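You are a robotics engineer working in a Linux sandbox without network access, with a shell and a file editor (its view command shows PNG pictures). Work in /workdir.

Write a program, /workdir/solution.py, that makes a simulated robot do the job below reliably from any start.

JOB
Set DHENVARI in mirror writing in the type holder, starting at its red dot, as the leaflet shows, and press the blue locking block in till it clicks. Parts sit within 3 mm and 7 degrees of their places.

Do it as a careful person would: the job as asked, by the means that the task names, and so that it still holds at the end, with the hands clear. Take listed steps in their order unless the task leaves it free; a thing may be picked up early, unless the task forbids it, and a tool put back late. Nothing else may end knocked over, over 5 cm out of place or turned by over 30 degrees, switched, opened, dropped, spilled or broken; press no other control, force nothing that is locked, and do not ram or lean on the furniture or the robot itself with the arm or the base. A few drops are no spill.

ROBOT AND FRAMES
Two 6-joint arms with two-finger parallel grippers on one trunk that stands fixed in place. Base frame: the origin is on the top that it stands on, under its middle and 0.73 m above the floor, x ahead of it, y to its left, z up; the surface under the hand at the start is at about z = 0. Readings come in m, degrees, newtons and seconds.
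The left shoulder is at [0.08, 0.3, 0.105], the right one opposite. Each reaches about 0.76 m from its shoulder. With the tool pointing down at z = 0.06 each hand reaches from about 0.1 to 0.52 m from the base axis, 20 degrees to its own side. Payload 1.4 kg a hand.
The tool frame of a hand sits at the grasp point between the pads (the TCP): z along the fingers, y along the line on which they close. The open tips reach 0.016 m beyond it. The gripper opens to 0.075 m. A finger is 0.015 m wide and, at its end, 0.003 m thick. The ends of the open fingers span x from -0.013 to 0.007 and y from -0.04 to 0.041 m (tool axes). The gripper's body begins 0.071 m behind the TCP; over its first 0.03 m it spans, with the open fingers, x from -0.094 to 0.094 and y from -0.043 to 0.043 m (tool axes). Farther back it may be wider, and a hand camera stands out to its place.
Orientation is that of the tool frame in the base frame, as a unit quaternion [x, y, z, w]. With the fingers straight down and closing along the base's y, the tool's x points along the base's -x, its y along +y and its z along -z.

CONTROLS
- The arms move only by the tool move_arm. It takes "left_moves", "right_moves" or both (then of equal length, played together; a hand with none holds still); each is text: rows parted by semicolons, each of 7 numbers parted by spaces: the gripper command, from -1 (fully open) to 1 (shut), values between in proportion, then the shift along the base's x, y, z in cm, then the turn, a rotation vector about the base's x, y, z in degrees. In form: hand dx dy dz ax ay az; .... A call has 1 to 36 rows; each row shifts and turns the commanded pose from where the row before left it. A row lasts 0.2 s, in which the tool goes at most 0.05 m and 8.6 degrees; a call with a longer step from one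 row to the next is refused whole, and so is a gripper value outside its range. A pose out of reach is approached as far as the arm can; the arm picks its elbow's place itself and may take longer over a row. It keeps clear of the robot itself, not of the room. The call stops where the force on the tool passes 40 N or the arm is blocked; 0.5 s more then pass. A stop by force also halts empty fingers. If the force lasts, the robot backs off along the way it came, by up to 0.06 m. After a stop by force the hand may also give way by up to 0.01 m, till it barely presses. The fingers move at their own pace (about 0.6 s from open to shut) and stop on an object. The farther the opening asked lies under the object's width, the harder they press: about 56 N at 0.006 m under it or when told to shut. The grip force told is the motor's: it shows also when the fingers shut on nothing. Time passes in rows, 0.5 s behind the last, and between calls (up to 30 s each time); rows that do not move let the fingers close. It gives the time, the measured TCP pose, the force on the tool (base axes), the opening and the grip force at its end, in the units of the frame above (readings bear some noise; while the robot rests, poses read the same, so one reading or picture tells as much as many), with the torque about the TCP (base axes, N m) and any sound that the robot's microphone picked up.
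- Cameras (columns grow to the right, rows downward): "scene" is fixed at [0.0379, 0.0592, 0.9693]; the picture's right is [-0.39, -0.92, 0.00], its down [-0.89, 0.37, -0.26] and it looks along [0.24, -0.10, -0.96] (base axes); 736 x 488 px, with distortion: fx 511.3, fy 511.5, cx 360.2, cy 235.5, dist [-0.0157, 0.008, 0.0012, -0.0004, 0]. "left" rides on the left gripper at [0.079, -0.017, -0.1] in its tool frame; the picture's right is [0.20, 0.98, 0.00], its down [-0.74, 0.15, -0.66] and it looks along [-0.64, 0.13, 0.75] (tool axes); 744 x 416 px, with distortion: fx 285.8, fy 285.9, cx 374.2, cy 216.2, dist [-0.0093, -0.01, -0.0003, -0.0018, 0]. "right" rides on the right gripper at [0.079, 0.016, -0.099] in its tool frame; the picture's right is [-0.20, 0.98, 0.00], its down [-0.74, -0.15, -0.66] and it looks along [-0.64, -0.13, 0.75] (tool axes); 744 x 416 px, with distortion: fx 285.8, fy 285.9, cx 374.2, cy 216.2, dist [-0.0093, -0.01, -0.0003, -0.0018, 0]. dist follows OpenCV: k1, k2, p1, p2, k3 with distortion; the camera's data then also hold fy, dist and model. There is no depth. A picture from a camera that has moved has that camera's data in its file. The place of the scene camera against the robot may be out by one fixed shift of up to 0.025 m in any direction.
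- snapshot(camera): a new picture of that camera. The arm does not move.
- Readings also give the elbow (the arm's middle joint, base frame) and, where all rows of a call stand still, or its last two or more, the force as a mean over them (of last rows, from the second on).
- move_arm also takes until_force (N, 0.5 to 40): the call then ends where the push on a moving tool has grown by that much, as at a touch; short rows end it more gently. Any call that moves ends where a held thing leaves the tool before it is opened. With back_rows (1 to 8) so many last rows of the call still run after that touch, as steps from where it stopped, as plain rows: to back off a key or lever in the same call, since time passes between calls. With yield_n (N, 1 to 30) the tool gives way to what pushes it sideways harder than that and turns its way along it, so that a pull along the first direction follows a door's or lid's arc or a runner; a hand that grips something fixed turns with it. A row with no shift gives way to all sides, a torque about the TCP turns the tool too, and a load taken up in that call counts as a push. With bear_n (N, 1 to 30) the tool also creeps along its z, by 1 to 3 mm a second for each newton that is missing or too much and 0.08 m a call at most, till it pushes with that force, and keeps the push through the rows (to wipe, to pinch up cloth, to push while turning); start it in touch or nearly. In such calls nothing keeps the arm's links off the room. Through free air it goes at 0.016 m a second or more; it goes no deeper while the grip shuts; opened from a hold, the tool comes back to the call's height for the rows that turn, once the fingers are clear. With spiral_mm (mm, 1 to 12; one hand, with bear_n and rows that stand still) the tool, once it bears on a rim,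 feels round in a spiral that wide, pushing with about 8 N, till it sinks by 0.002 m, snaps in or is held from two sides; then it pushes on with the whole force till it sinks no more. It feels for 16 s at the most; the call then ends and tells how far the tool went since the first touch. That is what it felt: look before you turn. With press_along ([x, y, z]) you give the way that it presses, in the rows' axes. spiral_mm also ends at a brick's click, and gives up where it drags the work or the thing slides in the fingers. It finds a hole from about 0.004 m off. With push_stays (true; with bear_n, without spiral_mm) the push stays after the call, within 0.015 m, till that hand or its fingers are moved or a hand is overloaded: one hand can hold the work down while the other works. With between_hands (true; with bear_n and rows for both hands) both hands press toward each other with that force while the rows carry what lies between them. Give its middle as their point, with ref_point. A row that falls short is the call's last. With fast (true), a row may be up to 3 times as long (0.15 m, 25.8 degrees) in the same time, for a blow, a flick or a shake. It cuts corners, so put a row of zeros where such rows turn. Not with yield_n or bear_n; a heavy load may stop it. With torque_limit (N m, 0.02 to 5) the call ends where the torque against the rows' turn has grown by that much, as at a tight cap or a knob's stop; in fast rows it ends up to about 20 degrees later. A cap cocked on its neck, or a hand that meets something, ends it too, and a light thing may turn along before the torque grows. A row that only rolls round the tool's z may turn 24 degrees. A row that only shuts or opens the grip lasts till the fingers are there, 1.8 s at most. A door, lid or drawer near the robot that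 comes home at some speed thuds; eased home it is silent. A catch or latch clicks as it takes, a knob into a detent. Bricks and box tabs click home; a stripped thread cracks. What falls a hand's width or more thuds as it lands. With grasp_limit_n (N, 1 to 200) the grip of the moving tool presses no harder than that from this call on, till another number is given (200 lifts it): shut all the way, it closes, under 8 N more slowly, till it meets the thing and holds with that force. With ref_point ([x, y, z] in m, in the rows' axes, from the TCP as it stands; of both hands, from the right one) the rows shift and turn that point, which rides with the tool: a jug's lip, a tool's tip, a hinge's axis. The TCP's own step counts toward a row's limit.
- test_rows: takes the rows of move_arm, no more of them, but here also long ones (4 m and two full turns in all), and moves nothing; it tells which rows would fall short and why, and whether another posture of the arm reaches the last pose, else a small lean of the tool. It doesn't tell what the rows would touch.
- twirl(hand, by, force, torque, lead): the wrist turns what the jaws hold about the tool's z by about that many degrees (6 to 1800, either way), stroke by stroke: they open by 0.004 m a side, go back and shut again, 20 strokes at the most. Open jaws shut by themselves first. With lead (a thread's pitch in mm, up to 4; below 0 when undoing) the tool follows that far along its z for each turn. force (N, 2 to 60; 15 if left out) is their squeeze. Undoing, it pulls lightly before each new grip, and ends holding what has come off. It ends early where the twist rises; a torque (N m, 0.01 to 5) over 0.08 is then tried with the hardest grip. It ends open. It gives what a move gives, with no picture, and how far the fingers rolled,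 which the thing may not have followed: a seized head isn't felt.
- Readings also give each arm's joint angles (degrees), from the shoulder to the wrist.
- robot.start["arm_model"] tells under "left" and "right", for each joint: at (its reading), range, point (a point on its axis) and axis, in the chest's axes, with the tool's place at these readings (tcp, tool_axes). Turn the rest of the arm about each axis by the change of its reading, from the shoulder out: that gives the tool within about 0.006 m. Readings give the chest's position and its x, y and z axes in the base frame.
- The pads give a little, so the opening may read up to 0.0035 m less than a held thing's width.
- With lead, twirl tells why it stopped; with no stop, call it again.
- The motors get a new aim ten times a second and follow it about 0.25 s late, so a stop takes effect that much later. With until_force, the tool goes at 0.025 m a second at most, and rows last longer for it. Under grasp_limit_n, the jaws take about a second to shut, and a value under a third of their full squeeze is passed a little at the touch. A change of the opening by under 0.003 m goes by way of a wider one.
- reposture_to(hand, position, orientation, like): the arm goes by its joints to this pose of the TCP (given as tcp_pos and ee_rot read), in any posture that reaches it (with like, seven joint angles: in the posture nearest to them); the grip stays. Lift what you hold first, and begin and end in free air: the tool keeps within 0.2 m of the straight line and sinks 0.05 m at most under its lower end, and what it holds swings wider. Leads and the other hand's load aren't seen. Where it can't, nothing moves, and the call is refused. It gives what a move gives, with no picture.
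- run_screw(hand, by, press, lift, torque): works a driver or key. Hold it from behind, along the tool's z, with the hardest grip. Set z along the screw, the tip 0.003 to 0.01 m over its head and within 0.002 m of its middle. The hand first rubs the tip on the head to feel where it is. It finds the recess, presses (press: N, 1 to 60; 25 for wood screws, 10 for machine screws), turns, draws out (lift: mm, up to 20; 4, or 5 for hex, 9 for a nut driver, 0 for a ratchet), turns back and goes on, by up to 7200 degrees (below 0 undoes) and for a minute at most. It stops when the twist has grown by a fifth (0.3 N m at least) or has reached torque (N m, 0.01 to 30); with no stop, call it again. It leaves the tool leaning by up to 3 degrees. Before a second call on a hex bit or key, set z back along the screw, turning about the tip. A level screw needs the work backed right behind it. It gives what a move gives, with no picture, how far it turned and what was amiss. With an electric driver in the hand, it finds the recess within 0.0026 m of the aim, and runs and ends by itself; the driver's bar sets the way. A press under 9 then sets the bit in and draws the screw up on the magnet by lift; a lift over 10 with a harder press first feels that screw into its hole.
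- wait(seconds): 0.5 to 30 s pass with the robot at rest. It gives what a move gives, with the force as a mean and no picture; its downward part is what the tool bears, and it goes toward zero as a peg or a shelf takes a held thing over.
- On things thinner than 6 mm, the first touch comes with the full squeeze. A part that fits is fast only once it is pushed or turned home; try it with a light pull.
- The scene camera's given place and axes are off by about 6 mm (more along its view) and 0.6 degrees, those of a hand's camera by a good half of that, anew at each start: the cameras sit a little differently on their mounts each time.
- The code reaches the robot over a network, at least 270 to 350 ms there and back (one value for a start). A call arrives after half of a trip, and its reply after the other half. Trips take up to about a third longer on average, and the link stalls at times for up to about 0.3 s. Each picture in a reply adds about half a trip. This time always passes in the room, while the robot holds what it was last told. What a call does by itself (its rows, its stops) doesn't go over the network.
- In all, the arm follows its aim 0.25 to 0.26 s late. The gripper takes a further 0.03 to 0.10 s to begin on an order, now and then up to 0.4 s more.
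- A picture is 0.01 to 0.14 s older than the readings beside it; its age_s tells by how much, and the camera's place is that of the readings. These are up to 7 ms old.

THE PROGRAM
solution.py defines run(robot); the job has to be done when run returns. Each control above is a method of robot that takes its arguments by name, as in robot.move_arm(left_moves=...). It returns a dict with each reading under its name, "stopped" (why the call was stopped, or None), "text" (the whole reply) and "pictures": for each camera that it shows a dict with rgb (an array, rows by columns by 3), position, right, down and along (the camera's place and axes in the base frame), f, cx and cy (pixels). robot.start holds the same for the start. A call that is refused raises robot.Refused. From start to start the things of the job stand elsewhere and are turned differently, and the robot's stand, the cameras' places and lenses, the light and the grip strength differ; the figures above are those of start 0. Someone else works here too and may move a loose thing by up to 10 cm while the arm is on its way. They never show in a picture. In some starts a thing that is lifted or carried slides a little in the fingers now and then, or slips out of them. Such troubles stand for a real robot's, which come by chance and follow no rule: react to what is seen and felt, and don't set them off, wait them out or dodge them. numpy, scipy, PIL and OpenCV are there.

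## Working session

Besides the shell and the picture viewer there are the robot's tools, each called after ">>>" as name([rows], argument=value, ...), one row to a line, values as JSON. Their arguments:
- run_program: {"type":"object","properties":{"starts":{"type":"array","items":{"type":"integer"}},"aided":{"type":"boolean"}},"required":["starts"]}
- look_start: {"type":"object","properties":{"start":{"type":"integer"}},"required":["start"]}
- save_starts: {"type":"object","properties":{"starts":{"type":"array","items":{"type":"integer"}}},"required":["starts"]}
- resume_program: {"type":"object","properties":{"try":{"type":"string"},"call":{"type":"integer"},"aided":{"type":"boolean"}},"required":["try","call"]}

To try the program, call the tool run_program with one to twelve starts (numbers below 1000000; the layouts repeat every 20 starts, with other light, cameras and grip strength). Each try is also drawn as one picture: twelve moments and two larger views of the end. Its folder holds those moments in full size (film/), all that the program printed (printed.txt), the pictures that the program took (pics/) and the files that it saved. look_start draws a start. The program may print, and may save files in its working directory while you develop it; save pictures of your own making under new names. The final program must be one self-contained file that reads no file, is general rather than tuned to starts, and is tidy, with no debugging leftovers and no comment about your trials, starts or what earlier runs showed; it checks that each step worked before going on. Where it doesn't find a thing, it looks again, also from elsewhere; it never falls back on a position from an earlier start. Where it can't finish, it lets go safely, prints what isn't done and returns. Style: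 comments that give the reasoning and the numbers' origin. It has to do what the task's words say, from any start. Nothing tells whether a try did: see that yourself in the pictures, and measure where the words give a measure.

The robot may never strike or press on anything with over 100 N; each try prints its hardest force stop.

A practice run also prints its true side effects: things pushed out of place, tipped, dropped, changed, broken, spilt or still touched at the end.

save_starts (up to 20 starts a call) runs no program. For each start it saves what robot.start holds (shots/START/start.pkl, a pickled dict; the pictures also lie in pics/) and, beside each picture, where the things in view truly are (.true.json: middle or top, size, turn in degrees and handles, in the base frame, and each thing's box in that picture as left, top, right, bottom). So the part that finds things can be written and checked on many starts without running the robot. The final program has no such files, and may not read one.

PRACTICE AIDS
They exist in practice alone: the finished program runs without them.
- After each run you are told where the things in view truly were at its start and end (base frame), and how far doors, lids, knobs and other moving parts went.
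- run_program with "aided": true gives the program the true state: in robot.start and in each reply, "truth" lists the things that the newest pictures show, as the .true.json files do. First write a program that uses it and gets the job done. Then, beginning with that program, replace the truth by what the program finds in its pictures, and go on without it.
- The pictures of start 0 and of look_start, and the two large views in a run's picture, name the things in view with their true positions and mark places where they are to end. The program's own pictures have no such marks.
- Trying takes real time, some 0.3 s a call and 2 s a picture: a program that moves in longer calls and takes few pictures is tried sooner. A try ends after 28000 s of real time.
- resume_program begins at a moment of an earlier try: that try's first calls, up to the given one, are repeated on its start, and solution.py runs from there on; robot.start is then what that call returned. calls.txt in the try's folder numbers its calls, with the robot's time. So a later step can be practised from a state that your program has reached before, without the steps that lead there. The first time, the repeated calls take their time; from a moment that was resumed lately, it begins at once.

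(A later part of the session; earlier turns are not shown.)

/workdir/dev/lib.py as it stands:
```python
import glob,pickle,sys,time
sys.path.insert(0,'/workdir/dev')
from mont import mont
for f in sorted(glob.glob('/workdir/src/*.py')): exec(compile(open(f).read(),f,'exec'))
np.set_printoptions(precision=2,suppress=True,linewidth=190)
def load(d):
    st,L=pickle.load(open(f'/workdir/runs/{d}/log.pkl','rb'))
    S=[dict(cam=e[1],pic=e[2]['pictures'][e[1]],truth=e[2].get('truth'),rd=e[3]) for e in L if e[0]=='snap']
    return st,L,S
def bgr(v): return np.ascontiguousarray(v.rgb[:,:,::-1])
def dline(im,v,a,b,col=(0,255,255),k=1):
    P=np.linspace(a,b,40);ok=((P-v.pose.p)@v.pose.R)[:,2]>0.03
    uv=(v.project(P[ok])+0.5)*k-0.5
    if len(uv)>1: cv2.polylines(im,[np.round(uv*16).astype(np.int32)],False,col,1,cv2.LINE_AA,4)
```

```bash
cd /workdir; cat src/e_plan.py src/f_move.py
```

```text
# ------------------------------------------------------------------------------- planning
FULLY_OPEN = 75 * MM
HOVER = 66 * MM                           # height of the lowest point in transit: 18 mm over the set type
PAD = np.array([-1.5, 0, 9]) * MM         # middle of the pads' gripping end, in tool axes
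SHALLOW_TIPS = HOLDER_TOP - SLOT_FLOOR + 3 * MM   # tips this high on a part stay clear of the holder
STEEPEST = 42 * DEG                       # beyond this tilt the gripper's body would meet the table
TYPE_AXES = rot_z(-90 * DEG)              # letters stand up toward the handle
SPOTS = np.array([(x, y * 0.05, 0) for x in (-0.125, -0.065, -0.02, 0.025, 0.07) for y in range(-6, 7)])


def gripper_points():
    """Points on the shut gripper (tool axes), the side each opens to, and the room each needs."""
    rows = []
    for z in np.array([16, 12, 8, 4, 0, -5, -11, -18, -26, -35, -44, -54, -66]) * MM:
        x0, x1, thick = (np.interp(-z, -FINGER_SECTIONS[:, 0], FINGER_SECTIONS[:, i]) for i in (1, 2, 3))
        count = min(int((x1 - x0) / (4.5 * MM)) + 2, 7)
        rows += [(x, side * y, z, side, max(-z, 0) / 15)
                 for x in np.linspace(x0, x1, count) for y in (0, thick) for side in (-1, 1)]
    across = np.linspace(-46, 46, 7) * MM
    rows += [(x * MM, y, -68 * MM, 0, 4 * MM) for x in (-94, -75, -55, -30, 5) for y in across]
    rows += [(x * MM, y, z * MM, 0, 4 * MM) for x, z in ((94, -85), (62, -80), (100, -110), (-94, -105), (-90, -170))
             for y in across]
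    rows = np.array(rows)
    return rows[:, :3], rows[:, 3:4] * (0, 0.5, 0), rows[:, 4]


GRIPPER_POINTS, GRIPPER_SIDES, GRIPPER_ROOM = gripper_points()


def lowest_point(R, held=None):
    """Height of the lowest point of the gripper and its load over the TCP."""
    points = GRIPPER_POINTS if held is None else np.vstack([GRIPPER_POINTS, held.corners()])
    return (points @ R[2]).min()


def lowest_fingertip(R):
    return (GRIPPER_POINTS[GRIPPER_POINTS[:, 2] > 0] @ R[2]).min()


def hovering(tool, held=None):
    return Pose((*tool.p[:2], HOVER - lowest_point(tool.R, held)), tool.R)


class Room:
    """Boxes that the gripper must keep out of; their sizes include the room to be left."""

    def __init__(self, robot_frame, parts):
        def upright(x, y, top, room):
            return Pose((np.mean(x), np.mean(y), 0)), np.array([np.ptp(x), np.ptp(y), 2 * top]) / 2 + room

        boxes = [upright((-1, 1), (-1, 1), 0, 1 * MM),
                 upright(BOARD_X, (-BOARD_HALF_Y, BOARD_HALF_Y), BOARD_TOP, 1.4 * MM),
                 upright((-HOLDER_HALF[0], HOLDER_HALF[0]), (-HOLDER_HALF[1], HOLDER_HALF[1]), HOLDER_TOP, 1.4 * MM),
                 upright((0.04, 0.132), (-0.011, 0.011), HOLDER_TOP, 2 * MM),
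                 upright((RAIL_X, BOARD_X[1]), (-BOARD_HALF_Y, BOARD_HALF_Y), RAIL_TOP, 2 * MM),
                 # The leaflet leans back by 27 degrees from behind the rail; cloths lie beside it.
                 (Pose((BOARD_X[1], 0, 0), rot([0, 25 * DEG, 0])) * Pose((0.5, 0, 0)), (0.5, 1, 1))]
        # The scene camera's mast and the arms' own feet.
        boxes += [(robot_frame * Pose(place), (half, half, 0.3))
                  for place, half in (((0.015, 0, 0), 0.052), ((0.05, 0.3, 0), 0.065), ((0.05, -0.3, 0), 0.065))]
        boxes += [(part.pose, part.kind.size / 2 + 2.5 * MM) for part in parts]
        self.parts = list(parts)
        self.centres = np.array([pose.p for pose, _ in boxes])
        self.axes = np.array([pose.R for pose, _ in boxes])
        self.halves = np.array([half for _, half in boxes])

    def distances(self, points):
        """Each point's distance from the nearest box (negative inside one)."""
        beyond = np.abs((points - self.centres[:, None]) @ self.axes) - self.halves[:, None]
        return (norm(np.maximum(beyond, 0)) + np.minimum(beyond.max(-1), 0)).min(0)

    def clearance(self, tool, jaws):
        return (self.distances(tool.apply(GRIPPER_POINTS + jaws * GRIPPER_SIDES)) - GRIPPER_ROOM).min()

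    def free_spots(self):
        """Level places to put a part down on, well apart from the other parts."""
        spots = SPOTS + ground(SPOTS)[:, None] * UP
        ring = np.array([rot_z(step * 45 * DEG)[:, 0] for step in range(8)]) * 22 * MM
        level = (ground(spots[:, None] + ring) == spots[:, 2:]).all(1) & (spots[:, 2] <= BOARD_TOP)
        return [spot for spot in spots[level] if all(norm((part.pose.p - spot)[:2]) > 45 * MM for part in self.parts)]


class Grasp:
    """One way for an arm to hold a part."""

    def __init__(self, arm, part, tool, tilt):
        self.arm, self.tool, self.tilt = arm, tool, tilt
        self.held = Part(part.kind, tool.inverse() * part.pose)
        self.axis = np.argmax(np.abs(self.held.pose.R[1]))   # the part's axis that the jaws close along
        self.width = part.kind.size[self.axis]
        self.span = np.ptp(self.held.corners()[:, 1])        # more than the width if the grasp is skew
        self.jaws = self.span + 14 * MM
        self.for_slot = self.axis == 1 and part.upright() and abs(tilt) < 35 * DEG

    @classmethod
    def square(cls, arm, part, axis, side, tilt):
        """The grasp with the jaws along one of the part's level axes."""
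        kind, pose = part.kind, part.pose
        closing = side * pose.R[:, axis]
        R = pointing_down(np.arctan2(-closing[0], closing[1]), tilt)
        foot, p = pose.p[2] - half_height(kind, pose.R), pose.p - R @ PAD
        p[2] = max(p[2], foot + 2.5 * MM - lowest_fingertip(R))
        if cls(arm, part, Pose(p, R), tilt).for_slot:
            # No finger may stand out beyond the side (+x) that is to meet the slug before it.
            p[2] = foot + SHALLOW_TIPS - lowest_fingertip(R)
            fingers = GRIPPER_POINTS @ R.T + p - pose.p
            fingers = fingers[fingers[:, 2] < foot + 25 * MM - pose.p[2]]
            p -= max((fingers @ pose.R[:, 0]).max() - kind.size[0] / 2 + 1.5 * MM, 0) * pose.R[:, 0]
        return cls(arm, part, Pose(p, R), tilt)

    def style(self):
        """What tells this grasp from the others of the same part."""
        return (self.arm.hand, self.held.kind.name, *np.round(self.held.pose.R.ravel(), 1))

    def trouble(self, room, tool, spare):
        """How awkward it is to have the part at this tool pose, or None if it cannot be done."""
        margin = self.arm.margin(tool)
        if margin < spare or self.arm.margin(hovering(tool, self.held)) < spare:
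            return None
        for play, cost in ((14 * MM, 0), (8 * MM, 3)):
            if room.clearance(tool, self.span + play) > 0:
                return cost + max(1 - margin / (12 * DEG), 0), self.span + play
        return None

    def reaches_slot(self, place):
        tool = Pose(place, TYPE_AXES) * self.held.pose.inverse()
        # Seating a part takes the arm up to 15 mm to either side of its place.
        poses = [hovering(tool, self.held)] + [tool.shifted((12 * MM, y, 0)) for y in (-15 * MM, 15 * MM)]
        return self.for_slot and all(self.arm.margin(pose) > 6 * DEG for pose in poses)


def put_pose(held, spot, yaw, tilt):
    """The tool's pose that has the held part on the spot."""
    R = pointing_down(yaw, tilt)
    return Pose(spot + half_height(held.kind, R @ held.pose.R) * UP - R @ held.pose.p, R)


def plan_move(arms, room, part, place, failed):
    """The first move on the best way to get a part into the slot at place (None: just face up).

    A hand rolls only 236 degrees, and each arm reaches only some of the slot, so a part may
    have to be put down and taken anew. A lying part is stood up by taking it with the hand
    tilted one way and putting it down tilted the other. Returns the grasp and the (spot, yaw,
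    tilt) to put the part down with, that being None for the slot; or None if there is no way.
    Grasps count as the more awkward the more often their style is listed in failed."""
    queue, order, done = [], itertools.count(), set()
    kind, spots = part.kind, room.free_spots()

    def push(cost, step, *arguments):
        heapq.heappush(queue, (cost, next(order), step, arguments))

    def rest(cost, pose, first):
        if place is None and pose.R[2, 2] > 0.9:
            return first
        for arm, axis, side, tilt in itertools.product(arms, range(3), (1, -1), (0, 14, -14, 27, -27, 41, -41)):
            if abs(pose.R[2, axis]) < 0.5:
                push(cost + abs(tilt) / 14, take, pose, (arm, axis, side, tilt * DEG), first)

    def take(cost, pose, choice, first):
        arm, axis, side, tilt = choice
        key = (arm.hand, axis, side, tilt, *np.round(pose.R[2]))
        if key in done:
            return None
        grasp = Grasp.square(arm, Part(kind, pose), axis, side, tilt)
        trouble = grasp.trouble(room, grasp.tool, (8 if first else 4) * DEG)
        if trouble:
            done.add(key)
            cost, grasp.jaws = cost + trouble[0] + 4 * failed.count(grasp.style()) ** 2, trouble[1]
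            if place is not None and grasp.reaches_slot(place):
                push(cost, lambda _: first or (grasp, None))
            # Every further move is one more chance to drop the part, so it counts the most.
            tilts = [tilt] + ([tilt - np.sign(tilt) * 90 * DEG] if abs(tilt) > 35 * DEG else [])
            for spot, step, new_tilt in itertools.product(spots, range(12), tilts):
                way = norm(spot - pose.p) + norm(spot[:2] - (-0.05, 0))
                push(cost + 10 + 3 * way, put, grasp, (spot, step * 30 * DEG, new_tilt), first)

    def put(cost, grasp, goal, first):
        spot, yaw, tilt = goal
        pose = put_pose(grasp.held, spot, yaw, tilt) * grasp.held.pose
        key = (*spot, *np.round(pose.R.ravel(), 1))
        # A part let go a few degrees short of upright drops onto its foot.
        goal = (spot, yaw, np.clip(tilt, -STEEPEST, STEEPEST))
        trouble = key not in done and grasp.trouble(room, put_pose(grasp.held, *goal), 8 * DEG)
        if trouble:
            done.add(key)
            push(cost + trouble[0], rest, pose, first or (grasp, goal))

    for turn in range(1 + kind.symmetric):
        push(0, rest, part.pose * Pose(R=rot_z(turn * np.pi)), None)
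    while queue and queue[0][0] < 70:
        cost, _, step, arguments = heapq.heappop(queue)
        result = step(cost, *arguments)
        if result:
            return result
    return None


def plan_aside(room, grasp, near):
    """The nearest free place for a held part, the same way up as it was taken: (spot, yaw, tilt), or None."""
    for spot in sorted(room.free_spots(), key=lambda spot: norm(spot - near) + norm(spot[:2] - (-0.05, 0)) / 2):
        goals = [(spot, step * 30 * DEG, grasp.tilt) for step in range(12)]
        troubles = [grasp.trouble(room, put_pose(grasp.held, *goal), 8 * DEG) or (np.inf,) for goal in goals]
        if min(troubles)[0] < 1:
            return goals[troubles.index(min(troubles))]
    return None


def plan_rescue(arms, room, part, failed):
    """Gets a part out of the way or out of a tight corner with any grasp at all, even a skew one."""
    points = part.corners()
    tips = max(points[:, 2].max() - 10 * MM, points[:, 2].min() + 2.5 * MM)
    flattest = part.pose.R[:, np.argmin(np.abs(part.pose.R[2]))]
    options = []
    for arm, step, tilt, aside in itertools.product(arms, range(36), (0, -14, 14, -27, 27, -38), (0, -4, 4)):
        R = pointing_down(np.arctan2(flattest[1], flattest[0]) + step * 10 * DEG, tilt * DEG)
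        tool = Pose(part.pose.p - R @ PAD + np.cross(R[:, 1], UP) * aside * MM, R)
        tool.p[2] = tips - lowest_fingertip(R)
        grasp = Grasp(arm, part, tool, tilt * DEG)
        skew = np.arccos(min(abs(grasp.held.pose.R[1, grasp.axis]), 1)) / DEG
        if min(arm.margin(tool), arm.margin(hovering(tool, grasp.held))) > 4 * DEG:
            grasp.jaws = grasp.span + 7 * MM
            free = min(room.clearance(tool, grasp.jaws) / MM, 2)
            if free > -2:
                cost = skew / 25 + abs(aside) / 5 + abs(tilt) / 100 + failed.count(grasp.style()) - free
                options.append((cost, grasp))
    for _, grasp in sorted(options, key=lambda option: option[0])[:10]:
        goal = plan_aside(room, grasp, part.pose.p)
        if goal:
            return grasp, goal
    return None


# ------------------------------------------------------------------------------- moving
class Setback(Exception):
    """A step did not turn out as it should; the part is looked for and tried again."""


# The joints' friction holds the arm up to 0.7 degrees short of its aim. A dying shake about
# the aim (degrees, times a weight for each joint) leaves it within about 0.5 mm instead.
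SHAKE = np.outer([1.6, -1.4, 1.2, -1.0, 0.8, -0.6, 0.4, 0], [0.5, 1, -1, 0.8, 0.7, 0.7]) * DEG


class Arm:
    """One arm: keeps track of what it was told, moves it and tells where it truly is."""

    def __init__(self, robot, hand):
        self.robot, self.hand = robot, hand
        self.model = ArmModel(robot.start, hand)
        self.touch_up = Pose()       # what the latest picture adds to the calibrated model
        self.jaws = FULLY_OPEN       # the opening asked for
        self.held = None             # the part between the fingers, in tool axes
        self.droop = np.zeros(6)     # how far from its aim the arm comes to rest
        self.aim_unsure = False      # after a stop, it is not known how far the rows got
        self.read(robot.start)
        self.aim = self.q

    def read(self, reply):
        turn = Rotation.from_quat(reply[self.hand + "_ee_rot"]).as_matrix()
        self.q = self.model.solve(Pose(reply[self.hand + "_tcp_pos"], turn))
        self.opening = reply[self.hand + "_opening"]

    def pose(self):
        return self.touch_up * self.model.true_pose(self.q)

    def aimed_pose(self):
        return self.touch_up * self.model.true_pose(self.aim + self.droop)

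    def margin(self, pose):
        return self.model.margin(self.model.true_solve(pose, with_sag=False))

    def joints(self, pose):
        q = self.model.true_solve(self.touch_up.inverse() * pose)
        if self.model.margin(q) < -1 * DEG:
            raise Setback(f"the {self.hand} arm cannot reach a pose")
        return q - self.droop

    def line(self, *legs):
        """Joint angles along straight legs, each given as (tool pose, rows)."""
        path, start = [], self.aimed_pose()
        for end, rows in legs:
            twist = end.minus(start)
            rows = max(rows, int(norm(twist[:3]) / 0.025 + 1), int(norm(twist[3:]) / (5 * DEG) + 1))
            path += [self.joints(start.moved(twist * (row + 1) / rows)) for row in range(rows)]
            start = end
        return path

    def play(self, path, settle=0.0, **options):
        """Moves through the joint angles, a row each, then shakes with that strength; gives the reply."""
        path = list(path) + (list(path[-1] + settle * SHAKE) if settle else [])
        low, high = self.model.range.T   # an aim beyond a stop would be cut short unnoticed
        path = [np.clip(q, low + 0.2 * DEG, high - 0.2 * DEG) for q in path]
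        for first in range(0, len(path), 36):
            poses = [self.model.read_pose(q) for q in [self.aim] + path[first:first + 36]]
            steps = np.array([after.minus(before) for before, after in zip(poses, poses[1:])])
            if norm(steps[:, :3]).max() > 0.048 or norm(steps[:, 3:]).max() > 8.4 * DEG:
                options["fast"] = True
            rows = np.c_[np.full(len(steps), 1 - 2 * self.jaws / FULLY_OPEN), steps[:, :3] * 100, steps[:, 3:] / DEG]
            text = ";".join(" ".join(f"{value:.4f}" for value in row) for row in rows)
            try:
                reply = self.robot.move_arm(**{self.hand + "_moves": text}, **options)
            except self.robot.Refused as refusal:
                raise Setback(f"a move was refused: {refusal}") from refusal
            self.read(reply)
            self.aim = path[first:first + 36][-1]
            log("play", self.hand, len(rows), "t", reply["clock"], "tcp", self.pose().p * 1e3, "off", self.pose().minus(self.aimed_pose()) / np.r_[[MM] * 3, [DEG] * 3], "F", reply[self.hand + "_wrist_force"], "op", self.opening, reply["stopped"] or "", reply.get("sound", ""))
            if reply["stopped"]:
                self.aim, self.aim_unsure = self.q - self.droop, True
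                raise Setback(f"the {self.hand} arm was stopped: {reply['stopped']}")
            if self.held and self.opening < self.held.kind.size.min() - 3.5 * MM:
                raise Setback("it has slipped out of the fingers")
        if settle >= 1 and self.aim_unsure:
            self.aim, self.aim_unsure = self.q - self.droop, False
        elif settle >= 1:
            self.droop += 0.6 * (self.q - self.aim - self.droop)
        return reply

    def move(self, *legs, **options):
        return self.play(self.line(*legs), **options)

    def set_jaws(self, opening):
        self.jaws = min(opening, FULLY_OPEN)
        return self.play([self.aim])

    def rising(self):
        """The way straight up to the height of transit."""
        here = self.aimed_pose()
        over = hovering(here, self.held)
        rise = over.p[2] - here.p[2]
        return self.line((here.shifted(0.2 * rise * UP), 1), (over, 2), (over, 1)) if rise > 4 * MM else []

    def travel(self, goal, room):
        """Rises, then goes to a pose at or over the height of transit on the freest of a few arcs."""
        if self.aim_unsure:
            self.play(self.rising() or [self.aim], settle=1)
        path = self.rising()
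        start, end = path[-1] if path else self.aim, self.joints(goal)
        twist = self.model.read_pose(end).minus(self.model.read_pose(start))
        # Up to 60 mm or 18 degrees a row, with a gentle start and end.
        rows = int(1.5 * max(norm(twist[:3]) / 0.055, np.abs(end - start).sum() / (22 * DEG))) + 2
        foot = self.model.true_base().apply(self.model.points[0])
        ways = []
        for inward in (0, 0.04, -0.04, 0.08, 0.13):
            poses = []
            for share in (1 - np.cos(np.linspace(0, np.pi, rows + 1)[1:-1])) / 2:
                pose = self.touch_up * self.model.true_pose(start + share * (end - start) + self.droop)
                toward = (foot - pose.p) * (1, 1, 0)
                pose.p += inward * np.sin(np.pi * share) * toward / norm(toward)
                pose.p[2] = max(pose.p[2], hovering(pose, self.held).p[2])
                poses.append(pose)
            if min(self.margin(pose) for pose in poses) > 0.5 * DEG:
                free = min(room.clearance(pose, self.jaws) for pose in poses)
                ways.append((min(free, 12 * MM) - 0.02 * abs(inward), poses))
                if free >= 12 * MM:
                    break
        free, poses = max(ways, key=lambda way: way[0], default=(-1, None))
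        if free < -4 * MM:
            raise Setback(f"the {self.hand} arm has no free way")
        self.play(path + [self.joints(pose) for pose in poses] + [end])
```

```bash
cd /workdir; cat src/g_look.py
```

```text
# ------------------------------------------------------------------------------- looking
# The region to be searched, as cells of 20 mm: the board and the table round its open sides.
CELLS = np.array([(x, y, 0) for x in np.arange(-0.17, 0.16, 0.02) for y in np.arange(-0.40, 0.41, 0.02)])
CELLS[:, 2] = ground(CELLS) + 12 * MM
CLEAR_RAY = np.array([-0.36, 0, 0.93])   # tool axes: from the camera to the ground in the open part of its picture


class Bench:
    """The arms, what is known of the parts, and the looking that keeps it up to date."""

    def __init__(self, robot):
        self.robot = robot
        self.arms = [Arm(robot, hand) for hand in HANDS]
        self.parts = []                            # every part seen, except the one in a hand
        self.row = []                              # names of those that sit in the slot
        self.unseen = np.ones(len(CELLS))          # how much each cell is still worth a look
        self.outlooks = []                         # poses to search from, with the cells they cover
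        self.random = np.random.default_rng(0)
        self.busy = []                             # arms that are not parked

    def part(self, name):
        return next((part for part in self.parts if part.kind.name == name), None)

    def room(self, without=None):
        return Room(self.arms[0].model.true_base(), [part for part in self.parts if part is not without])

    def forget(self, part):
        """Drops a part from the list. It is sought within 0.1 m first, as far as things get moved."""
        self.parts = [other for other in self.parts if other is not part]
        self.unseen = 1 + 50 * np.exp(-(norm(CELLS[:, :2] - part.pose.p[:2]) / 0.08) ** 2)

    def park(self, arm):
        """Takes an arm out to its own side, where it is in nobody's way."""
        side = np.sign(arm.model.points[0, 1])
        place = Pose((0.27, side * 0.47, 0.11), pointing_down(side * 40 * DEG))
        arm.travel(arm.model.true_base() * place, self.room())
        self.busy = [other for other in self.busy if other is not arm]

    def go(self, arm, goal):
        for other in self.busy:
            if other is not arm:
                self.park(other)
        self.busy = [arm]
        arm.travel(goal, self.room())

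    def snapshot(self, arm):
        """A picture from where the model has the camera, and how unsure that pose is."""
        reply = self.robot.snapshot(camera=arm.hand)
        view = View(reply["pictures"][arm.hand])
        log_picture(reply)
        model = arm.model
        arm.q = model.solve(view.pose * model.mount.inverse())
        on_hand = view.at(model.true_mount())
        for hull in gripper_hulls(arm.opening):
            on_hand.hide(hull, 2 if model.mount_sighting[0].any() else 12)
        view.pose, rates = model.camera(arm.q)
        return view, rates @ model.covariance @ rates.T + PLAY

    def locate(self, arm, view, covariance, hanging_free=True):
        """Corrects the view's pose by the kit's edges, and learns about the arm from it."""
        edges = view.at(view.pose)
        edges.free = view.free.copy()
        for part in self.parts:
            edges.hide(part.corners(), 2)
        if arm.held:
            edges.hide(arm.model.true_pose(arm.q).apply(arm.held.corners()), 5)
        fit = fit_kit(edges, covariance)
        matched = fit is not None and fit[3] > 0.5
        log("locate", arm.hand, fit and round(fit[3], 2), fit and fit[0].minus(view.pose) / np.r_[[MM] * 3, [DEG] * 3])
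        if matched:
            view.pose = fit[0]
            if hanging_free:
                arm.model.sightings.append((arm.q, *fit[:3]))
                arm.model.calibrate()
        arm.touch_up = view.pose * arm.model.camera(arm.q)[0].inverse()
        return matched

    def look(self, arm, hanging_free=True, discover=True):
        """Takes a picture and updates what is known; gives its finder and the parts seen in it."""
        view, covariance = self.snapshot(arm)
        self.locate(arm, view, covariance, hanging_free)
        finder = PartFinder(view)
        if arm.held:
            self.measure_held(arm, finder)
            view.hide(arm.pose().apply(arm.held.corners()), 5)
        seen = [part for part in self.parts if self.follow(finder, part)]
        if discover:
            for new in finder.find_all(seen):
                if self.admit(new, seen, arm.held):
                    seen.append(new)
            self.unseen[self.covered(view)] = 0
        log_parts(self, seen, finder)
        return finder, seen

    @staticmethod
    def follow(finder, part):
        """Checks that a part is where it was, and measures it anew if this picture is better."""
        view = finder.view
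        if norm(view.pose.p - part.pose.p) > 0.27 or view.sees(part.pose.apply(EDGE_POINTS * part.kind.size)).mean() < 0.45:
            return False
        new = refine([finder], part.kind, part.pose, steps=(2, 1, 0.5, 0.25, 0.12))[1]
        if not finder.shows(new):
            return False
        if new.distance < part.distance + 0.02 or norm(new.pose.p - part.pose.p) > 3 * MM:
            part.pose, part.distance = new.pose, new.distance
        return True

    def admit(self, new, seen, held):
        """Adds a newly found part, unless it contradicts what is better known."""
        name = new.kind.name
        settled = self.row + [part.kind.name for part in seen + ([held] if held else [])]
        if name != "?" and name in settled:
            return False
        near = [part for part in self.parts if norm(part.pose.p - new.pose.p) < (16 if name == "?" else 9) * MM]
        if any(part.kind.name not in ("?", name) and (name == "?" or part.distance < new.distance or part in seen)
               for part in near):
            return False
        self.parts = [part for part in self.parts if part not in near and (name == "?" or part.kind.name != name)]
        self.parts.append(new)
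        return True

    def measure_held(self, arm, finder):
        """Measures how the part sits between the pads: it can slide on them and swing."""
        tool, kind = arm.pose(), arm.held.kind
        guess = tool * arm.held.pose
        x, y, z = tool.R.T
        freedoms = np.array([[*x * MM, 0, 0, 0], [*y * 0.4 * MM, 0, 0, 0], [*z * MM, 0, 0, 0], [0, 0, 0, *y * 3 * DEG]])

        def cost(p, R):
            # One picture hardly tells distance, so the least slide that fits is believed.
            swing = Rotation.from_matrix(R @ guess.R.T).magnitude()
            return (np.abs((p - guess.p) @ tool.R) / MM @ (0.008, 0.02, 0.005)) + 0.002 * swing / DEG

        new = refine([finder], kind, guess, freedoms, (3, 1.5, 0.7, 0.3, 0.15), cost)[1]
        log("held", arm.held.kind.name, "%.2f %.2f" % finder.scores(new), (tool.inverse() * new.pose).minus(arm.held.pose) / np.r_[[MM] * 3, [DEG] * 3], "now", (tool.inverse() * new.pose).p / MM)
        if finder.shows(new):
            arm.held = Part(kind, tool.inverse() * new.pose, new.distance)
        else:
            arm.held.distance = np.inf

    @staticmethod
    def covered(view):
        """The cells in which a part would show whole, near and steeply enough to be read."""
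        toward = view.pose.p - CELLS
        whole = view.sees(CELLS[:, None] + corners(np.array([30, 30, 24]) * MM)).all(1)
        return whole & (norm(toward) < 0.27) & (toward[:, 2] > 0.62 * norm(toward))

    def viewpoint(self, arm, target, yaw, tilt, height=HOVER):
        """A pose that has the target in the open part of the picture, or None."""
        tool = hovering(Pose(R=pointing_down(yaw, tilt))).shifted((height - HOVER) * UP)
        camera, ray = tool.apply(arm.model.mount.p), tool.R @ CLEAR_RAY
        tool.p[:2] = (target - camera - ray * (target[2] - camera[2]) / ray[2])[:2]
        inward = (arm.model.true_base().apply(arm.model.points[0]) - tool.p) * (1, 1, 0)
        room = self.room()
        for back in (0, 0.02, 0.04, 0.06):
            pose = tool.shifted(back * inward / norm(inward))
            if arm.margin(pose) > 5 * DEG and room.clearance(pose, FULLY_OPEN) > 8 * MM:
                return pose
        return None

    def find_kit(self):
        """Looks along the table for the red dot, which ties the kit's frame to the robot's."""
        for arm, x, y in [(self.arms[y < 0], x, y) for x, y in
                          ((0.27, -0.04), (0.27, 0.1), (0.35, -0.1), (0.35, 0.1), (0.27, -0.25), (0.27, 0.25))]:
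            out = np.linspace(arm.aim, arm.joints(Pose((x, y, 0.11), pointing_down(0))), 13)
            arm.play(out[1:])
            view, covariance = self.snapshot(arm)
            for pixel, turn in itertools.product(find_red_dots(view), (0, 4, -4, 8, -8, 12, -12)):
                kit = Pose(view.on_plane(pixel, HOLDER_TOP), rot_z(turn * DEG)) * Pose(-RED_DOT)
                # Once the dot is laid on its place, mostly the camera's turn about it is unsure.
                arm.model.base = kit.inverse()
                view_in_kit = view.at(kit.inverse() * view.pose)
                if self.locate(arm, view_in_kit, covariance):
                    dot_there = norm(view_in_kit.project(RED_DOT) - pixel) < 4
                    if dot_there:
                        self.arms[arm is self.arms[0]].model.base = arm.model.true_base()
                        self.busy = [arm] + [other for other in self.arms if other is not arm]
                        return
                arm.model, arm.touch_up = ArmModel(self.robot.start, arm.hand), Pose()
            arm.play(out[-2::-1])
        raise Setback("the type holder was not found")

    def calibrate(self, arm):
        """Pictures of the holder with the hand turned in different ways tell the arm's errors."""
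        side = np.sign(arm.model.points[0, 1])
        views = []
        for yaw, tilt, height in ((0, 0, 0.09), (-45, 0, HOVER), (-90, 15, 0.08), (-90, -15, HOVER), (-130, 0, 0.08),
                                  (40, 0, 0.08), (-20, -15, 0.08), (-70, 0, 0.09), (20, -15, HOVER)):
            poses = (self.viewpoint(arm, (0, side * y, HOLDER_TOP), side * yaw * DEG, tilt * DEG, height)
                     for y in (0.0, 0.05, 0.1))
            pose = next((pose for pose in poses if pose), None)
            if pose is None:
                continue
            self.go(arm, pose)
            view, covariance = self.snapshot(arm)
            self.locate(arm, view, covariance)
            views.append(view)
            if len(views) >= 5 and len(arm.model.sightings) >= 4 and arm.model.sight_fingertips(views, arm.opening):
                log("errors", arm.hand, arm.model.errors / np.r_[[DEG] * 12, [MM] * 3, [DEG] * 3, [MM] * 3, [DEG] * 3])
                arm.touch_up = Pose()
                return
        if len(arm.model.sightings) < 3:
            raise Setback(f"the {arm.hand} camera does not find the kit's edges")

    def choose_outlooks(self):
        """A grid of poses over the board, shifted and turned at random so that no two searches are alike."""
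        room, self.outlooks = self.room(), []
        shift, turn = self.random.uniform(-0.025, 0.025, 3) * (1, 1, 0), self.random.uniform(-25, 25)
        for arm in self.arms:
            view = View(self.robot.start["pictures"][arm.hand]).at(arm.model.true_mount())
            for hull in gripper_hulls(FULLY_OPEN):
                view.hide(hull, 6)
            for x, y, yaw in itertools.product(np.arange(-0.13, 0.15, 0.055), np.arange(-0.36, 0.37, 0.06),
                                               (0, 50, -50, 100, -100)):
                pose = Pose((x, y, 0.11) + shift, pointing_down((yaw + turn) * DEG))
                if arm.margin(pose) > 4 * DEG and room.clearance(pose, FULLY_OPEN) > 10 * MM:
                    self.outlooks.append((arm, pose, self.covered(view.at(pose * view.pose))))

    def search(self, found=lambda: False):
        """Looks where most is yet unseen, until found() holds or all has been seen."""
        def worth(outlook):
            arm, pose, cells = outlook
            way = norm(pose.minus(places[arm.hand]) * (1, 1, 1, 0.15, 0.15, 0.15)) + 0.4 * (arm not in self.busy)
            return self.unseen[cells].sum() / (0.7 + way)

        if not found():
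            self.choose_outlooks()
        while not found():
            places = {arm.hand: arm.pose() for arm in self.arms}
            arm, pose, cells = max(self.outlooks, key=worth)
            if self.unseen[cells].sum() < 4:
                return
            arm.jaws = FULLY_OPEN
            self.go(arm, pose)
            self.look(arm)
            self.unseen[cells] = 0

    def look_from(self, target, yaw):
        """A close, slanted picture of a place from about that side; its finder, or None."""
        arms = sorted(self.arms, key=lambda arm: arm not in self.busy)
        for (turn, tilt), arm in itertools.product(((0, -18), (25, -18), (-25, -18), (0, 0), (25, 0), (-25, 0)), arms):
            pose = self.viewpoint(arm, target, yaw + turn * DEG, tilt * DEG)
            if pose:
                arm.jaws = FULLY_OPEN
                self.go(arm, pose)
                return self.look(arm, discover=False)[0]
        return None

    def examine(self, part):
        """Finds out from pictures from three sides what a part is and how it lies."""
        along = part.pose.R[:, 0 if abs(part.pose.R[2, 2]) > 0.5 else 2]
        finders = []
        for turn in (0, 180, 90, 270, 45, 225, 135, 315):
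            if len(finders) < 3:
                finder = self.look_from(part.pose.p, np.arctan2(along[1], along[0]) + turn * DEG)
                finders += [finder] if finder and finder.view.sees(part.corners()).mean() > 0.7 else []
        kinds = [BLOCK] if part.kind is BLOCK else UNREAD
        box = finders and plain_box(finders, finders[0].view.project(part.pose.p), kinds, RESTS)
        log("examined", part.kind.name, part.pose.p / MM, box and (box.kind.size, box.pose.p / MM, box.pose.R[2], [round(finder.scores(box)[1], 2) for finder in finders]))
        if not box or np.median([finder.scores(box)[1] for finder in finders]) < 0.45:
            self.forget(part)
            raise Setback("what was taken for a part does not show from other sides")
        if part.kind is not BLOCK:
            box = read_ends(finders, box)
        elif box.pose.R[2, 2] < 0.5 and depth_in_board(box.pose.p + 5 * MM * box.pose.R[:, 2]) > depth_in_board(box.pose.p):
            # Its two ends look alike; if it toppled off the board, its top points away from it.
            box.pose = box.pose * Pose(R=FACE_DOWN)
        log("read", box.kind.name, box.pose.R[:, 2], box.pose.R[2], [round(finder.scores(box)[0], 2) for finder in finders])
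        box.sure = True
        self.parts = [other for other in self.parts if other is not part]
        self.admit(box, [], None)
```

```bash
cd /workdir; cat src/h_job.py; cat dev/debug.py dev/build.py dev/lv.py dev/lk.py; ls; ls runs 2>/dev/null | tail -20
```

```text
# ------------------------------------------------------------------------------- the job
WORD = "DHENVARI"
ORDER = [SLUGS[letter] for letter in WORD] + [BLOCK]
PAD_GIVE = 1 * MM   # by how much the opening reads less than the width of what is held


def place_of(kind):
    """The pose in which a part belongs: packed against the ones before it, from the red dot on."""
    taken = sum(other.size[0] for other in ORDER[:ORDER.index(kind)])
    return Pose((0, -SLOT_HALF[1] + taken + kind.size[0] / 2, SLOT_FLOOR + kind.size[2] / 2), TYPE_AXES)


def in_place(part):
    """Whether a part sits within 2 mm and 5 degrees of its place (the job allows 3 and 7)."""
    place = place_of(part.kind)
    misses = [(part.pose * Pose(R=rot_z(turn * np.pi))).minus(place) for turn in range(1 + part.kind.symmetric)]
    return any(norm(miss[:3]) < 2 * MM and norm(miss[3:]) < 5 * DEG for miss in misses)


class Typesetter(Bench):
    def __init__(self, robot):
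        super().__init__(robot)
        self.grasp = None      # the grasp last tried
        self.failed = []       # styles of the grasps that came to nothing
        self.clicked = False

    def take(self, part, grasp):
        """Goes down to a part, checking in pictures that it is still there, and grips it."""
        arm, self.grasp = grasp.arm, grasp
        part.pose = grasp.tool * grasp.held.pose   # for a symmetric part, the way round that was planned

        def tool_for_part(**options):
            if part not in self.look(arm, **options)[1]:
                if part in self.parts:
                    self.forget(part)
                raise Setback("it is no longer where it was")
            tool = part.pose * grasp.held.pose.inverse()
            if norm(tool.minus(grasp.tool) * (1, 1, 1, 0.04, 0.04, 0.04)) > 10 * MM:
                raise Setback("it has been moved")
            return tool

        arm.jaws = grasp.jaws + 10 * MM
        self.go(arm, hovering(grasp.tool))
        tool = tool_for_part()
        if self.room(part).clearance(tool, grasp.jaws) < -2.5 * MM:
            raise Setback("something is in the fingers' way")
        arm.jaws = grasp.jaws
        arm.move((hovering(tool), 1), (tool.shifted(20 * MM * UP), 2), settle=1)
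        arm.move((tool, 4), settle=0.8)
        for _ in range(3):
            miss = tool_for_part(hanging_free=False, discover=False).minus(arm.pose())
            log("grasp miss", miss / np.r_[[MM] * 3, [DEG] * 3])
            # Sideways the soft arm centres itself as the jaws shut; too deep is worse than too high.
            if (np.abs((miss[:3] * (1, 1, 0)) @ tool.R[:, :2]) < (1.5 * MM, 3 * MM)).all() and -2 * MM < miss[2] < 1.2 * MM:
                break
            arm.move((arm.aimed_pose().shifted(0.8 * miss[:3]), 1), settle=0.8)
        held = arm.pose().inverse() * part.pose
        arm.set_jaws(0)
        log("gripped", part.kind.name, grasp.width, arm.opening)
        if not grasp.width - 3 * MM < arm.opening + PAD_GIVE < grasp.span + 3 * MM:
            arm.set_jaws(grasp.jaws)
            self.forget(part)
            raise Setback("the fingers did not shut on it")
        # The pads have turned it square and pushed it to their middle.
        closing = held.R[:, grasp.axis]
        arm.held = Part(part.kind, Pose(held.p * (1, 0, 1), levelling(closing, (0, np.sign(closing[1]), 0)) @ held.R))
        self.parts.remove(part)

    def let_go(self, arm, opening, part):
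        """Opens the jaws on a part that is to rest so, and rises; tells whether a picture bears that out."""
        arm.held, part.sure = None, True
        self.parts.append(part)
        arm.set_jaws(opening)
        arm.play(arm.rising() or [arm.aim])
        return part in self.look(arm)[1]

    def put_down(self, goal):
        """Puts the held part on a free spot."""
        arm, spot = self.grasp.arm, goal[0]
        self.go(arm, hovering(put_pose(arm.held, *goal), arm.held))
        self.look(arm)
        tool = put_pose(arm.held, *goal)
        if any(norm((part.pose.p - spot)[:2]) < 35 * MM for part in self.parts) or self.room().clearance(tool, self.grasp.jaws) < -2.5 * MM:
            raise Setback("the place to put it down is not free")
        arm.move((hovering(tool, arm.held), 1), (tool.shifted(8 * MM * UP), 3), (tool.shifted(-2 * MM * UP), 2), settle=0.6)
        # Let go, it drops onto the face that is nearest to level.
        kind, pose = arm.held.kind, arm.pose() * arm.held.pose
        up = max((sign * axis for axis in pose.R.T for sign in (-1, 1)), key=lambda axis: axis[2])
        R = levelling(up, UP) @ pose.R
        part = Part(kind, Pose((*pose.p[:2], spot[2] + half_height(kind, R)), R))
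        if not self.let_go(arm, self.grasp.width + 14 * MM, part) or (kind.name == "?" and part.upright()):
            self.forget(part)

    def seat(self):
        """Sets the held part into the slot, which is only 1.4 mm wider, and slides it up to the row."""
        arm, kind = self.grasp.arm, self.grasp.held.kind
        foot = Pose(-kind.size[2] / 2 * UP)
        bottom = (place_of(kind) * foot).p

        def tool(x, y, z, across=0.0, along=0.0):
            """The tool's pose with the part's foot so many mm from its place, leaning by degrees."""
            R = rot(np.array([-along, across, 0]) * DEG) @ TYPE_AXES
            return Pose(bottom + np.array([x, y, z]) * MM, R) * foot.inverse() * arm.held.pose.inverse()

        def foot_now():
            log("    foot", kind.name, ((arm.pose() * arm.held.pose * foot).p - bottom) / MM, rotvec((arm.pose() * arm.held.pose).R @ TYPE_AXES.T) / DEG)
            return ((arm.pose() * arm.held.pose * foot).p - bottom) / MM

        gap = 3 if kind is BLOCK else 6
        self.go(arm, hovering(tool(-2, gap, 0, 6), arm.held))
        self.look(arm)
        arm.move((hovering(tool(-2, gap, 0, 6), arm.held), 1), (tool(-2, gap, 17, 6), 3), settle=1)
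        self.look(arm, discover=False)
        foot_now()
        if kind is BLOCK:
            arm.move((tool(-2, gap, 14, 6), 2), (tool(-2, -8, 12, 6), 4))
            foot_now()
            gap = -6
        # Leaning by 6 degrees, its low edge dips 2 mm into the slot while the high one lands on the rim.
        # The low edge then finds the far wall, and the high one drops in. The joints are soft, so
        # aiming 10 mm beyond a wall presses with a few newtons.
        arm.move((tool(-2, gap, 2, 6), 5))
        foot_now()
        arm.move((tool(10, gap, -2, 6), 6))
        foot_now()
        arm.move((tool(6, gap, -8, 3), 3), (tool(0, gap, -8, 0), 3))
        if kind is BLOCK:
            foot_now()
            for depth in (-16, -25, -35, -50):
                arm.move((tool(0, 0, depth), 4))
                foot_now()
        else:
            if foot_now()[2] > 5:
                raise Setback("it did not go into the slot")
            # The foot leads, so that it pushes the slugs before it low down and tips none over.
            arm.move((tool(0, gap, 1, 0, 3), 2), (tool(0, -12, 0, 0, 3), 7))
            foot_now()
        arm.move((tool(0, -1, 0, 0, 1), 2), settle=0.4)
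        foot_now()
        part = Part(kind, place_of(kind))
        if not self.let_go(arm, 32 * MM, part):
            self.forget(part)
            raise Setback("it does not show in its place")
        log("set", kind.name, part.pose.minus(place_of(kind)) / np.r_[[MM] * 3, [DEG] * 3])
        if not in_place(part):
            raise Setback("it has not come to sit in its place")
        self.row.append(kind.name)

    def find(self, kind):
        """The part of this kind, or else a slug that has not been read yet."""
        def candidate():
            unread = [part for part in self.parts if part.kind.name == "?" and kind is not BLOCK]
            return self.part(kind.name) or min(unread, key=lambda part: part.sure, default=None)

        for _ in range(3):
            self.search(candidate)
            if candidate():
                return candidate()
            self.unseen[:] = 1
        return None

    def empty_hand(self):
        """After a setback: notes a part that was lost, or puts aside the one that is still held."""
        arm = self.grasp.arm
        if arm.opening < arm.held.kind.size.min() - 3.5 * MM:
            self.forget(Part(arm.held.kind, arm.pose()))
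            arm.held = None
            return
        self.grasp.held = arm.held
        goal = plan_aside(self.room(), self.grasp, arm.pose().p)
        if goal is None:
            raise Setback("there is no place to put it down")
        self.put_down(goal)

    def step(self, kind):
        """Does the next thing toward setting this part; False if there is nothing left to try."""
        part = self.find(kind)
        if part is None:
            print(f"{kind.name}: not found")
            return False
        if not part.sure:
            self.examine(part)
            return True
        if part.kind is kind and kind is not BLOCK and in_place(part):
            self.row.append(kind.name)
            return True
        place = place_of(kind).p
        in_the_way = [other for other in self.parts if other is not part and other.kind.name not in self.row
                      and (np.abs(other.pose.p - place) < (0.035, 0.04, 1)).all()]
        part = (in_the_way + [part])[0]
        room = self.room(part)
        plan = None if in_the_way else plan_move(self.arms, room, part, place if part.kind is kind else None, self.failed)
        plan = plan or plan_rescue(self.arms, room, part, self.failed)
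        if plan is None:
            print(f"{kind.name}: no way to get hold of it")
            return False
        grasp, goal = plan
        log("PLAN", part.kind.name, grasp.arm.hand, grasp.axis, grasp.tilt / DEG, grasp.jaws, grasp.span, goal and (goal[0] / MM, round(goal[1] / DEG), round(goal[2] / DEG)))
        self.failed.append(grasp.style())
        self.take(part, grasp)
        if goal:
            self.put_down(goal)
        else:
            self.seat()
        self.failed.pop()
        return True

    def work(self):
        self.find_kit()
        for arm in list(self.busy):
            self.calibrate(arm)
        self.search()
        setbacks = 0
        while len(self.row) < len(ORDER) and setbacks < 8:
            kind = ORDER[len(self.row)]
            try:
                if self.grasp and self.grasp.arm.held:
                    self.empty_hand()
                if not self.step(kind):
                    break
            except Setback as setback:
                setbacks += 1
                log("SETBACK", kind.name, setback)
                print(f"{kind.name}: {setback}")
        for arm in list(self.busy):
            self.park(arm)
        print("set:", "".join(self.row))


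def run(robot):
    Typesetter(robot).work()


import time as _time, traceback as _tb, pickle as _pk
np.set_printoptions(precision=1, suppress=True, linewidth=200)
_S = dict(f=None, n=0, truth=None, org=None, rec=[], call=0)
def log(*a):
    if _S['f'] is None: _S['f'] = open(globals().get('_LOGNAME', 'log.txt'), 'w')
    print('%d|' % _S['call'], *[('%.4f' % x).rstrip('0') if isinstance(x, float) else x for x in a], file=_S['f'], flush=True)
def log_picture(reply):
    _S['truth'] = reply.get('truth'); _S['n'] += 1
def log_parts(b, seen, finder):
    out = []
    for p in seen:
        s = '%s(%.1f %.1f %.1f|%.0f %s|%.2f %.2f)' % (p.kind.name, *(p.pose.p * 1e3), np.degrees(np.arctan2(p.pose.R[1, 0], p.pose.R[0, 0])), 'up' if p.upright() else np.round(p.pose.R[:, 2], 1), *finder.scores(p))
        out.append(s)
    log('seen', ' '.join(out))
    if _S['truth'] and _S['org'] is not None:
        log('true', ' '.join('%s(%.0f %.0f %.0f|%.0f t%.0f)' % ('b' if 'block' in t['name'] else t['name'][7].upper(), *((np.array(t['centre']) - _S['org']) * 1e3), t['yaw'], t['tilt']) for t in _S['truth'] if ('slug' in t['name'] or 'block' in t['name']) and norm(np.array(t['centre']) - _S['org'] - finder.view.pose.p) < 0.27))
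class _Proxy:
    def __init__(s, r): s._r = r; s.start = r.start; s.Refused = r.Refused
    def __getattr__(s, name):
        def f(**kw):
            r = getattr(s._r, name)(**kw); _S['call'] += 1
            c = dict(r)
            if c.get('pictures'): c['pictures'] = {k: {a: b for a, b in v.items() if a != 'rgb'} for k, v in c['pictures'].items()}
            _S['rec'].append((name, kw, c))
            extra = [k for k in c if k not in s.start and k not in ('taken', 'truth') and 'mean force' not in k and 'joints allow' not in k and 'stop' not in k]
            if extra: log('EXTRA', {k: c[k] for k in extra})
            return r
        return f
_LOOKS = []
def _locate(self, arm, view, cov, hanging_free=True, _old=Bench.locate):
    m = _old(self, arm, view, cov, hanging_free); tp = arm.pose(); last = _S['rec'][-1][2]
    _LOOKS.append(dict(k=_S['n'] - 1, call=_S['call'], pic=last['pictures'][arm.hand], p=view.pose.p.copy(), R=view.pose.R.copy(), truth=last.get('truth'), org=_S['org'], tool=(tp.p, tp.R), held=arm.held and (arm.held.kind.name, arm.held.pose.p, arm.held.pose.R), opening=arm.opening, matched=m, hand=arm.hand))
    return m
Bench.locate = _locate
_run = run
def run(robot):
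    for t in robot.start.get('truth') or []:
        if t['name'] == 'type kit board': _S['org'] = np.array([t['centre'][0] - .04, t['centre'][1], 0])
    t0 = _time.process_time()
    try: _run(_Proxy(robot))
    except Exception:
        log(_tb.format_exc()); print(_tb.format_exc()[-600:])
    finally:
        log('cpu', _time.process_time() - t0)
        if '_LOGNAME' not in globals(): _pk.dump((robot.start, _S['rec']), open('rec.pkl', 'wb')); _pk.dump(_LOOKS, open('looks.pkl', 'wb'))
import glob,sys,re
s=''.join(open(f).read() for f in sorted(glob.glob('/workdir/src/*.py')))
if sys.argv[1]=='dev':
    s+=open('/workdir/dev/debug.py').read()
    for f in sys.argv[2:]: s+=open(f).read()
else: s=''.join(l for l in s.splitlines(True) if not re.match(r'\s*log(_\w+)?\(',l))
compile(s,'solution.py','exec');open('/workdir/solution.py','w').write(s);print(len(s.splitlines()),'lines')
import sys,re
# lv.py run from to [filter-regex]
run,a,b=sys.argv[1],int(sys.argv[2]),int(sys.argv[3]);f=sys.argv[4] if len(sys.argv)>4 else '.'
only=sys.argv[5] if len(sys.argv)>5 else None
for l in open(f'/workdir/runs/{run}/log.txt'):
    m=re.match(r'(\d+)\|',l)
    if m and a<=int(m[1])<=b and re.search(f,l):
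        l=l.rstrip()
        if only and (' seen' in l or ' true' in l): l=l[:l.index('|')+6]+' '+' '.join(x for x in re.findall(r'\S+\([^)]*\)',l) if x[0] in only)
        print(re.sub(r' +',' ',l).replace('[ ','[')[:230])
from lib import *
import os
def log(*a): pass
def nm(t): return 'block' if 'block' in t['name'] else t['name'][7].upper()
KINDS=dict(SLUGS,block=BLOCK)
def looks(run):
    d=f'/workdir/runs/{run}';L=pickle.load(open(d+'/looks.pkl','rb'))
    files=sorted(f for f in glob.glob(d+'/pics/*.png') if not os.path.basename(f).startswith('000'))
    files.sort(key=lambda f:int(os.path.basename(f).split('_')[0]))
    for l in L: l['file']=files[l['k']];l['run']=run
    return L
def mkview(l,mask=True):
    v=View(dict(l['pic'],rgb=cv2.imread(l['file'])[:,:,::-1].copy()));v.pose=Pose(l['p'],l['R'])
    if mask:
        for h in gripper_hulls(l['opening']): v.hide(Pose(*l['tool']).apply(h),2)
    return v
def truth(l,name):
    return next((t for t in l['truth'] or [] if ('slug' in t['name'] or 'block' in t['name']) and nm(t)==name),None)
def drawpart(im,v,kind,pose,col=(255,0,255),k=1):
    for q in pose.apply(corners(kind.size-kind.relief*UP)-kind.relief/2*UP): cv2.circle(im,tuple(np.round((v.project(q)+.5)*k-.5).astype(int)),2,col,-1)
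    for cn in cv2.findContours((kind.ink>0.5).astype(np.uint8),cv2.RETR_LIST,cv2.CHAIN_APPROX_NONE)[0]:
        q=np.c_[(cn[::8,0]-140)*0.1*MM,np.full(len(cn[::8]),12*MM)]
        for u in v.project(pose.apply(q)): cv2.circle(im,tuple(np.round((u+.5)*k-.5).astype(int)),1,col,-1)
def zoom(v,c,draw,txt,k=4,n=80,mask=False):
    uv=v.project(c);x0,y0=int(uv[0]-n/2),int(uv[1]-n/2)
    x0=np.clip(x0,0,744-n);y0=np.clip(y0,0,416-n)
    w=v.at(v.pose);w.middle=v.middle-(x0,y0);w.rgb=v.rgb[y0:y0+n,x0:x0+n]
    im=cv2.resize(bgr(w),None,fx=k,fy=k,interpolation=cv2.INTER_CUBIC)
    im=(255*(im/255.)**0.65).astype(np.uint8)
    if mask: cv2.drawContours(im,cv2.findContours(cv2.resize(v.free[y0:y0+n,x0:x0+n],None,fx=k,fy=k).round().astype(np.uint8),cv2.RETR_LIST,cv2.CHAIN_APPROX_NONE)[0],-1,(0,255,0),1)
    if draw: draw(im,w,k)
    cv2.putText(im,txt,(2,14),0,0.5,(255,255,255),1);return im
dev
pics
runs
shots
solution.py
src
start0
v
004_start0
004_start11
005_start11
006_start11
006_start4
007_start11
007_start13
007_start5
008_start0
008_start1
008_start10
008_start11
008_start2
008_start3
008_start4
008_start5
008_start6
008_start7
008_start8
008_start9
```

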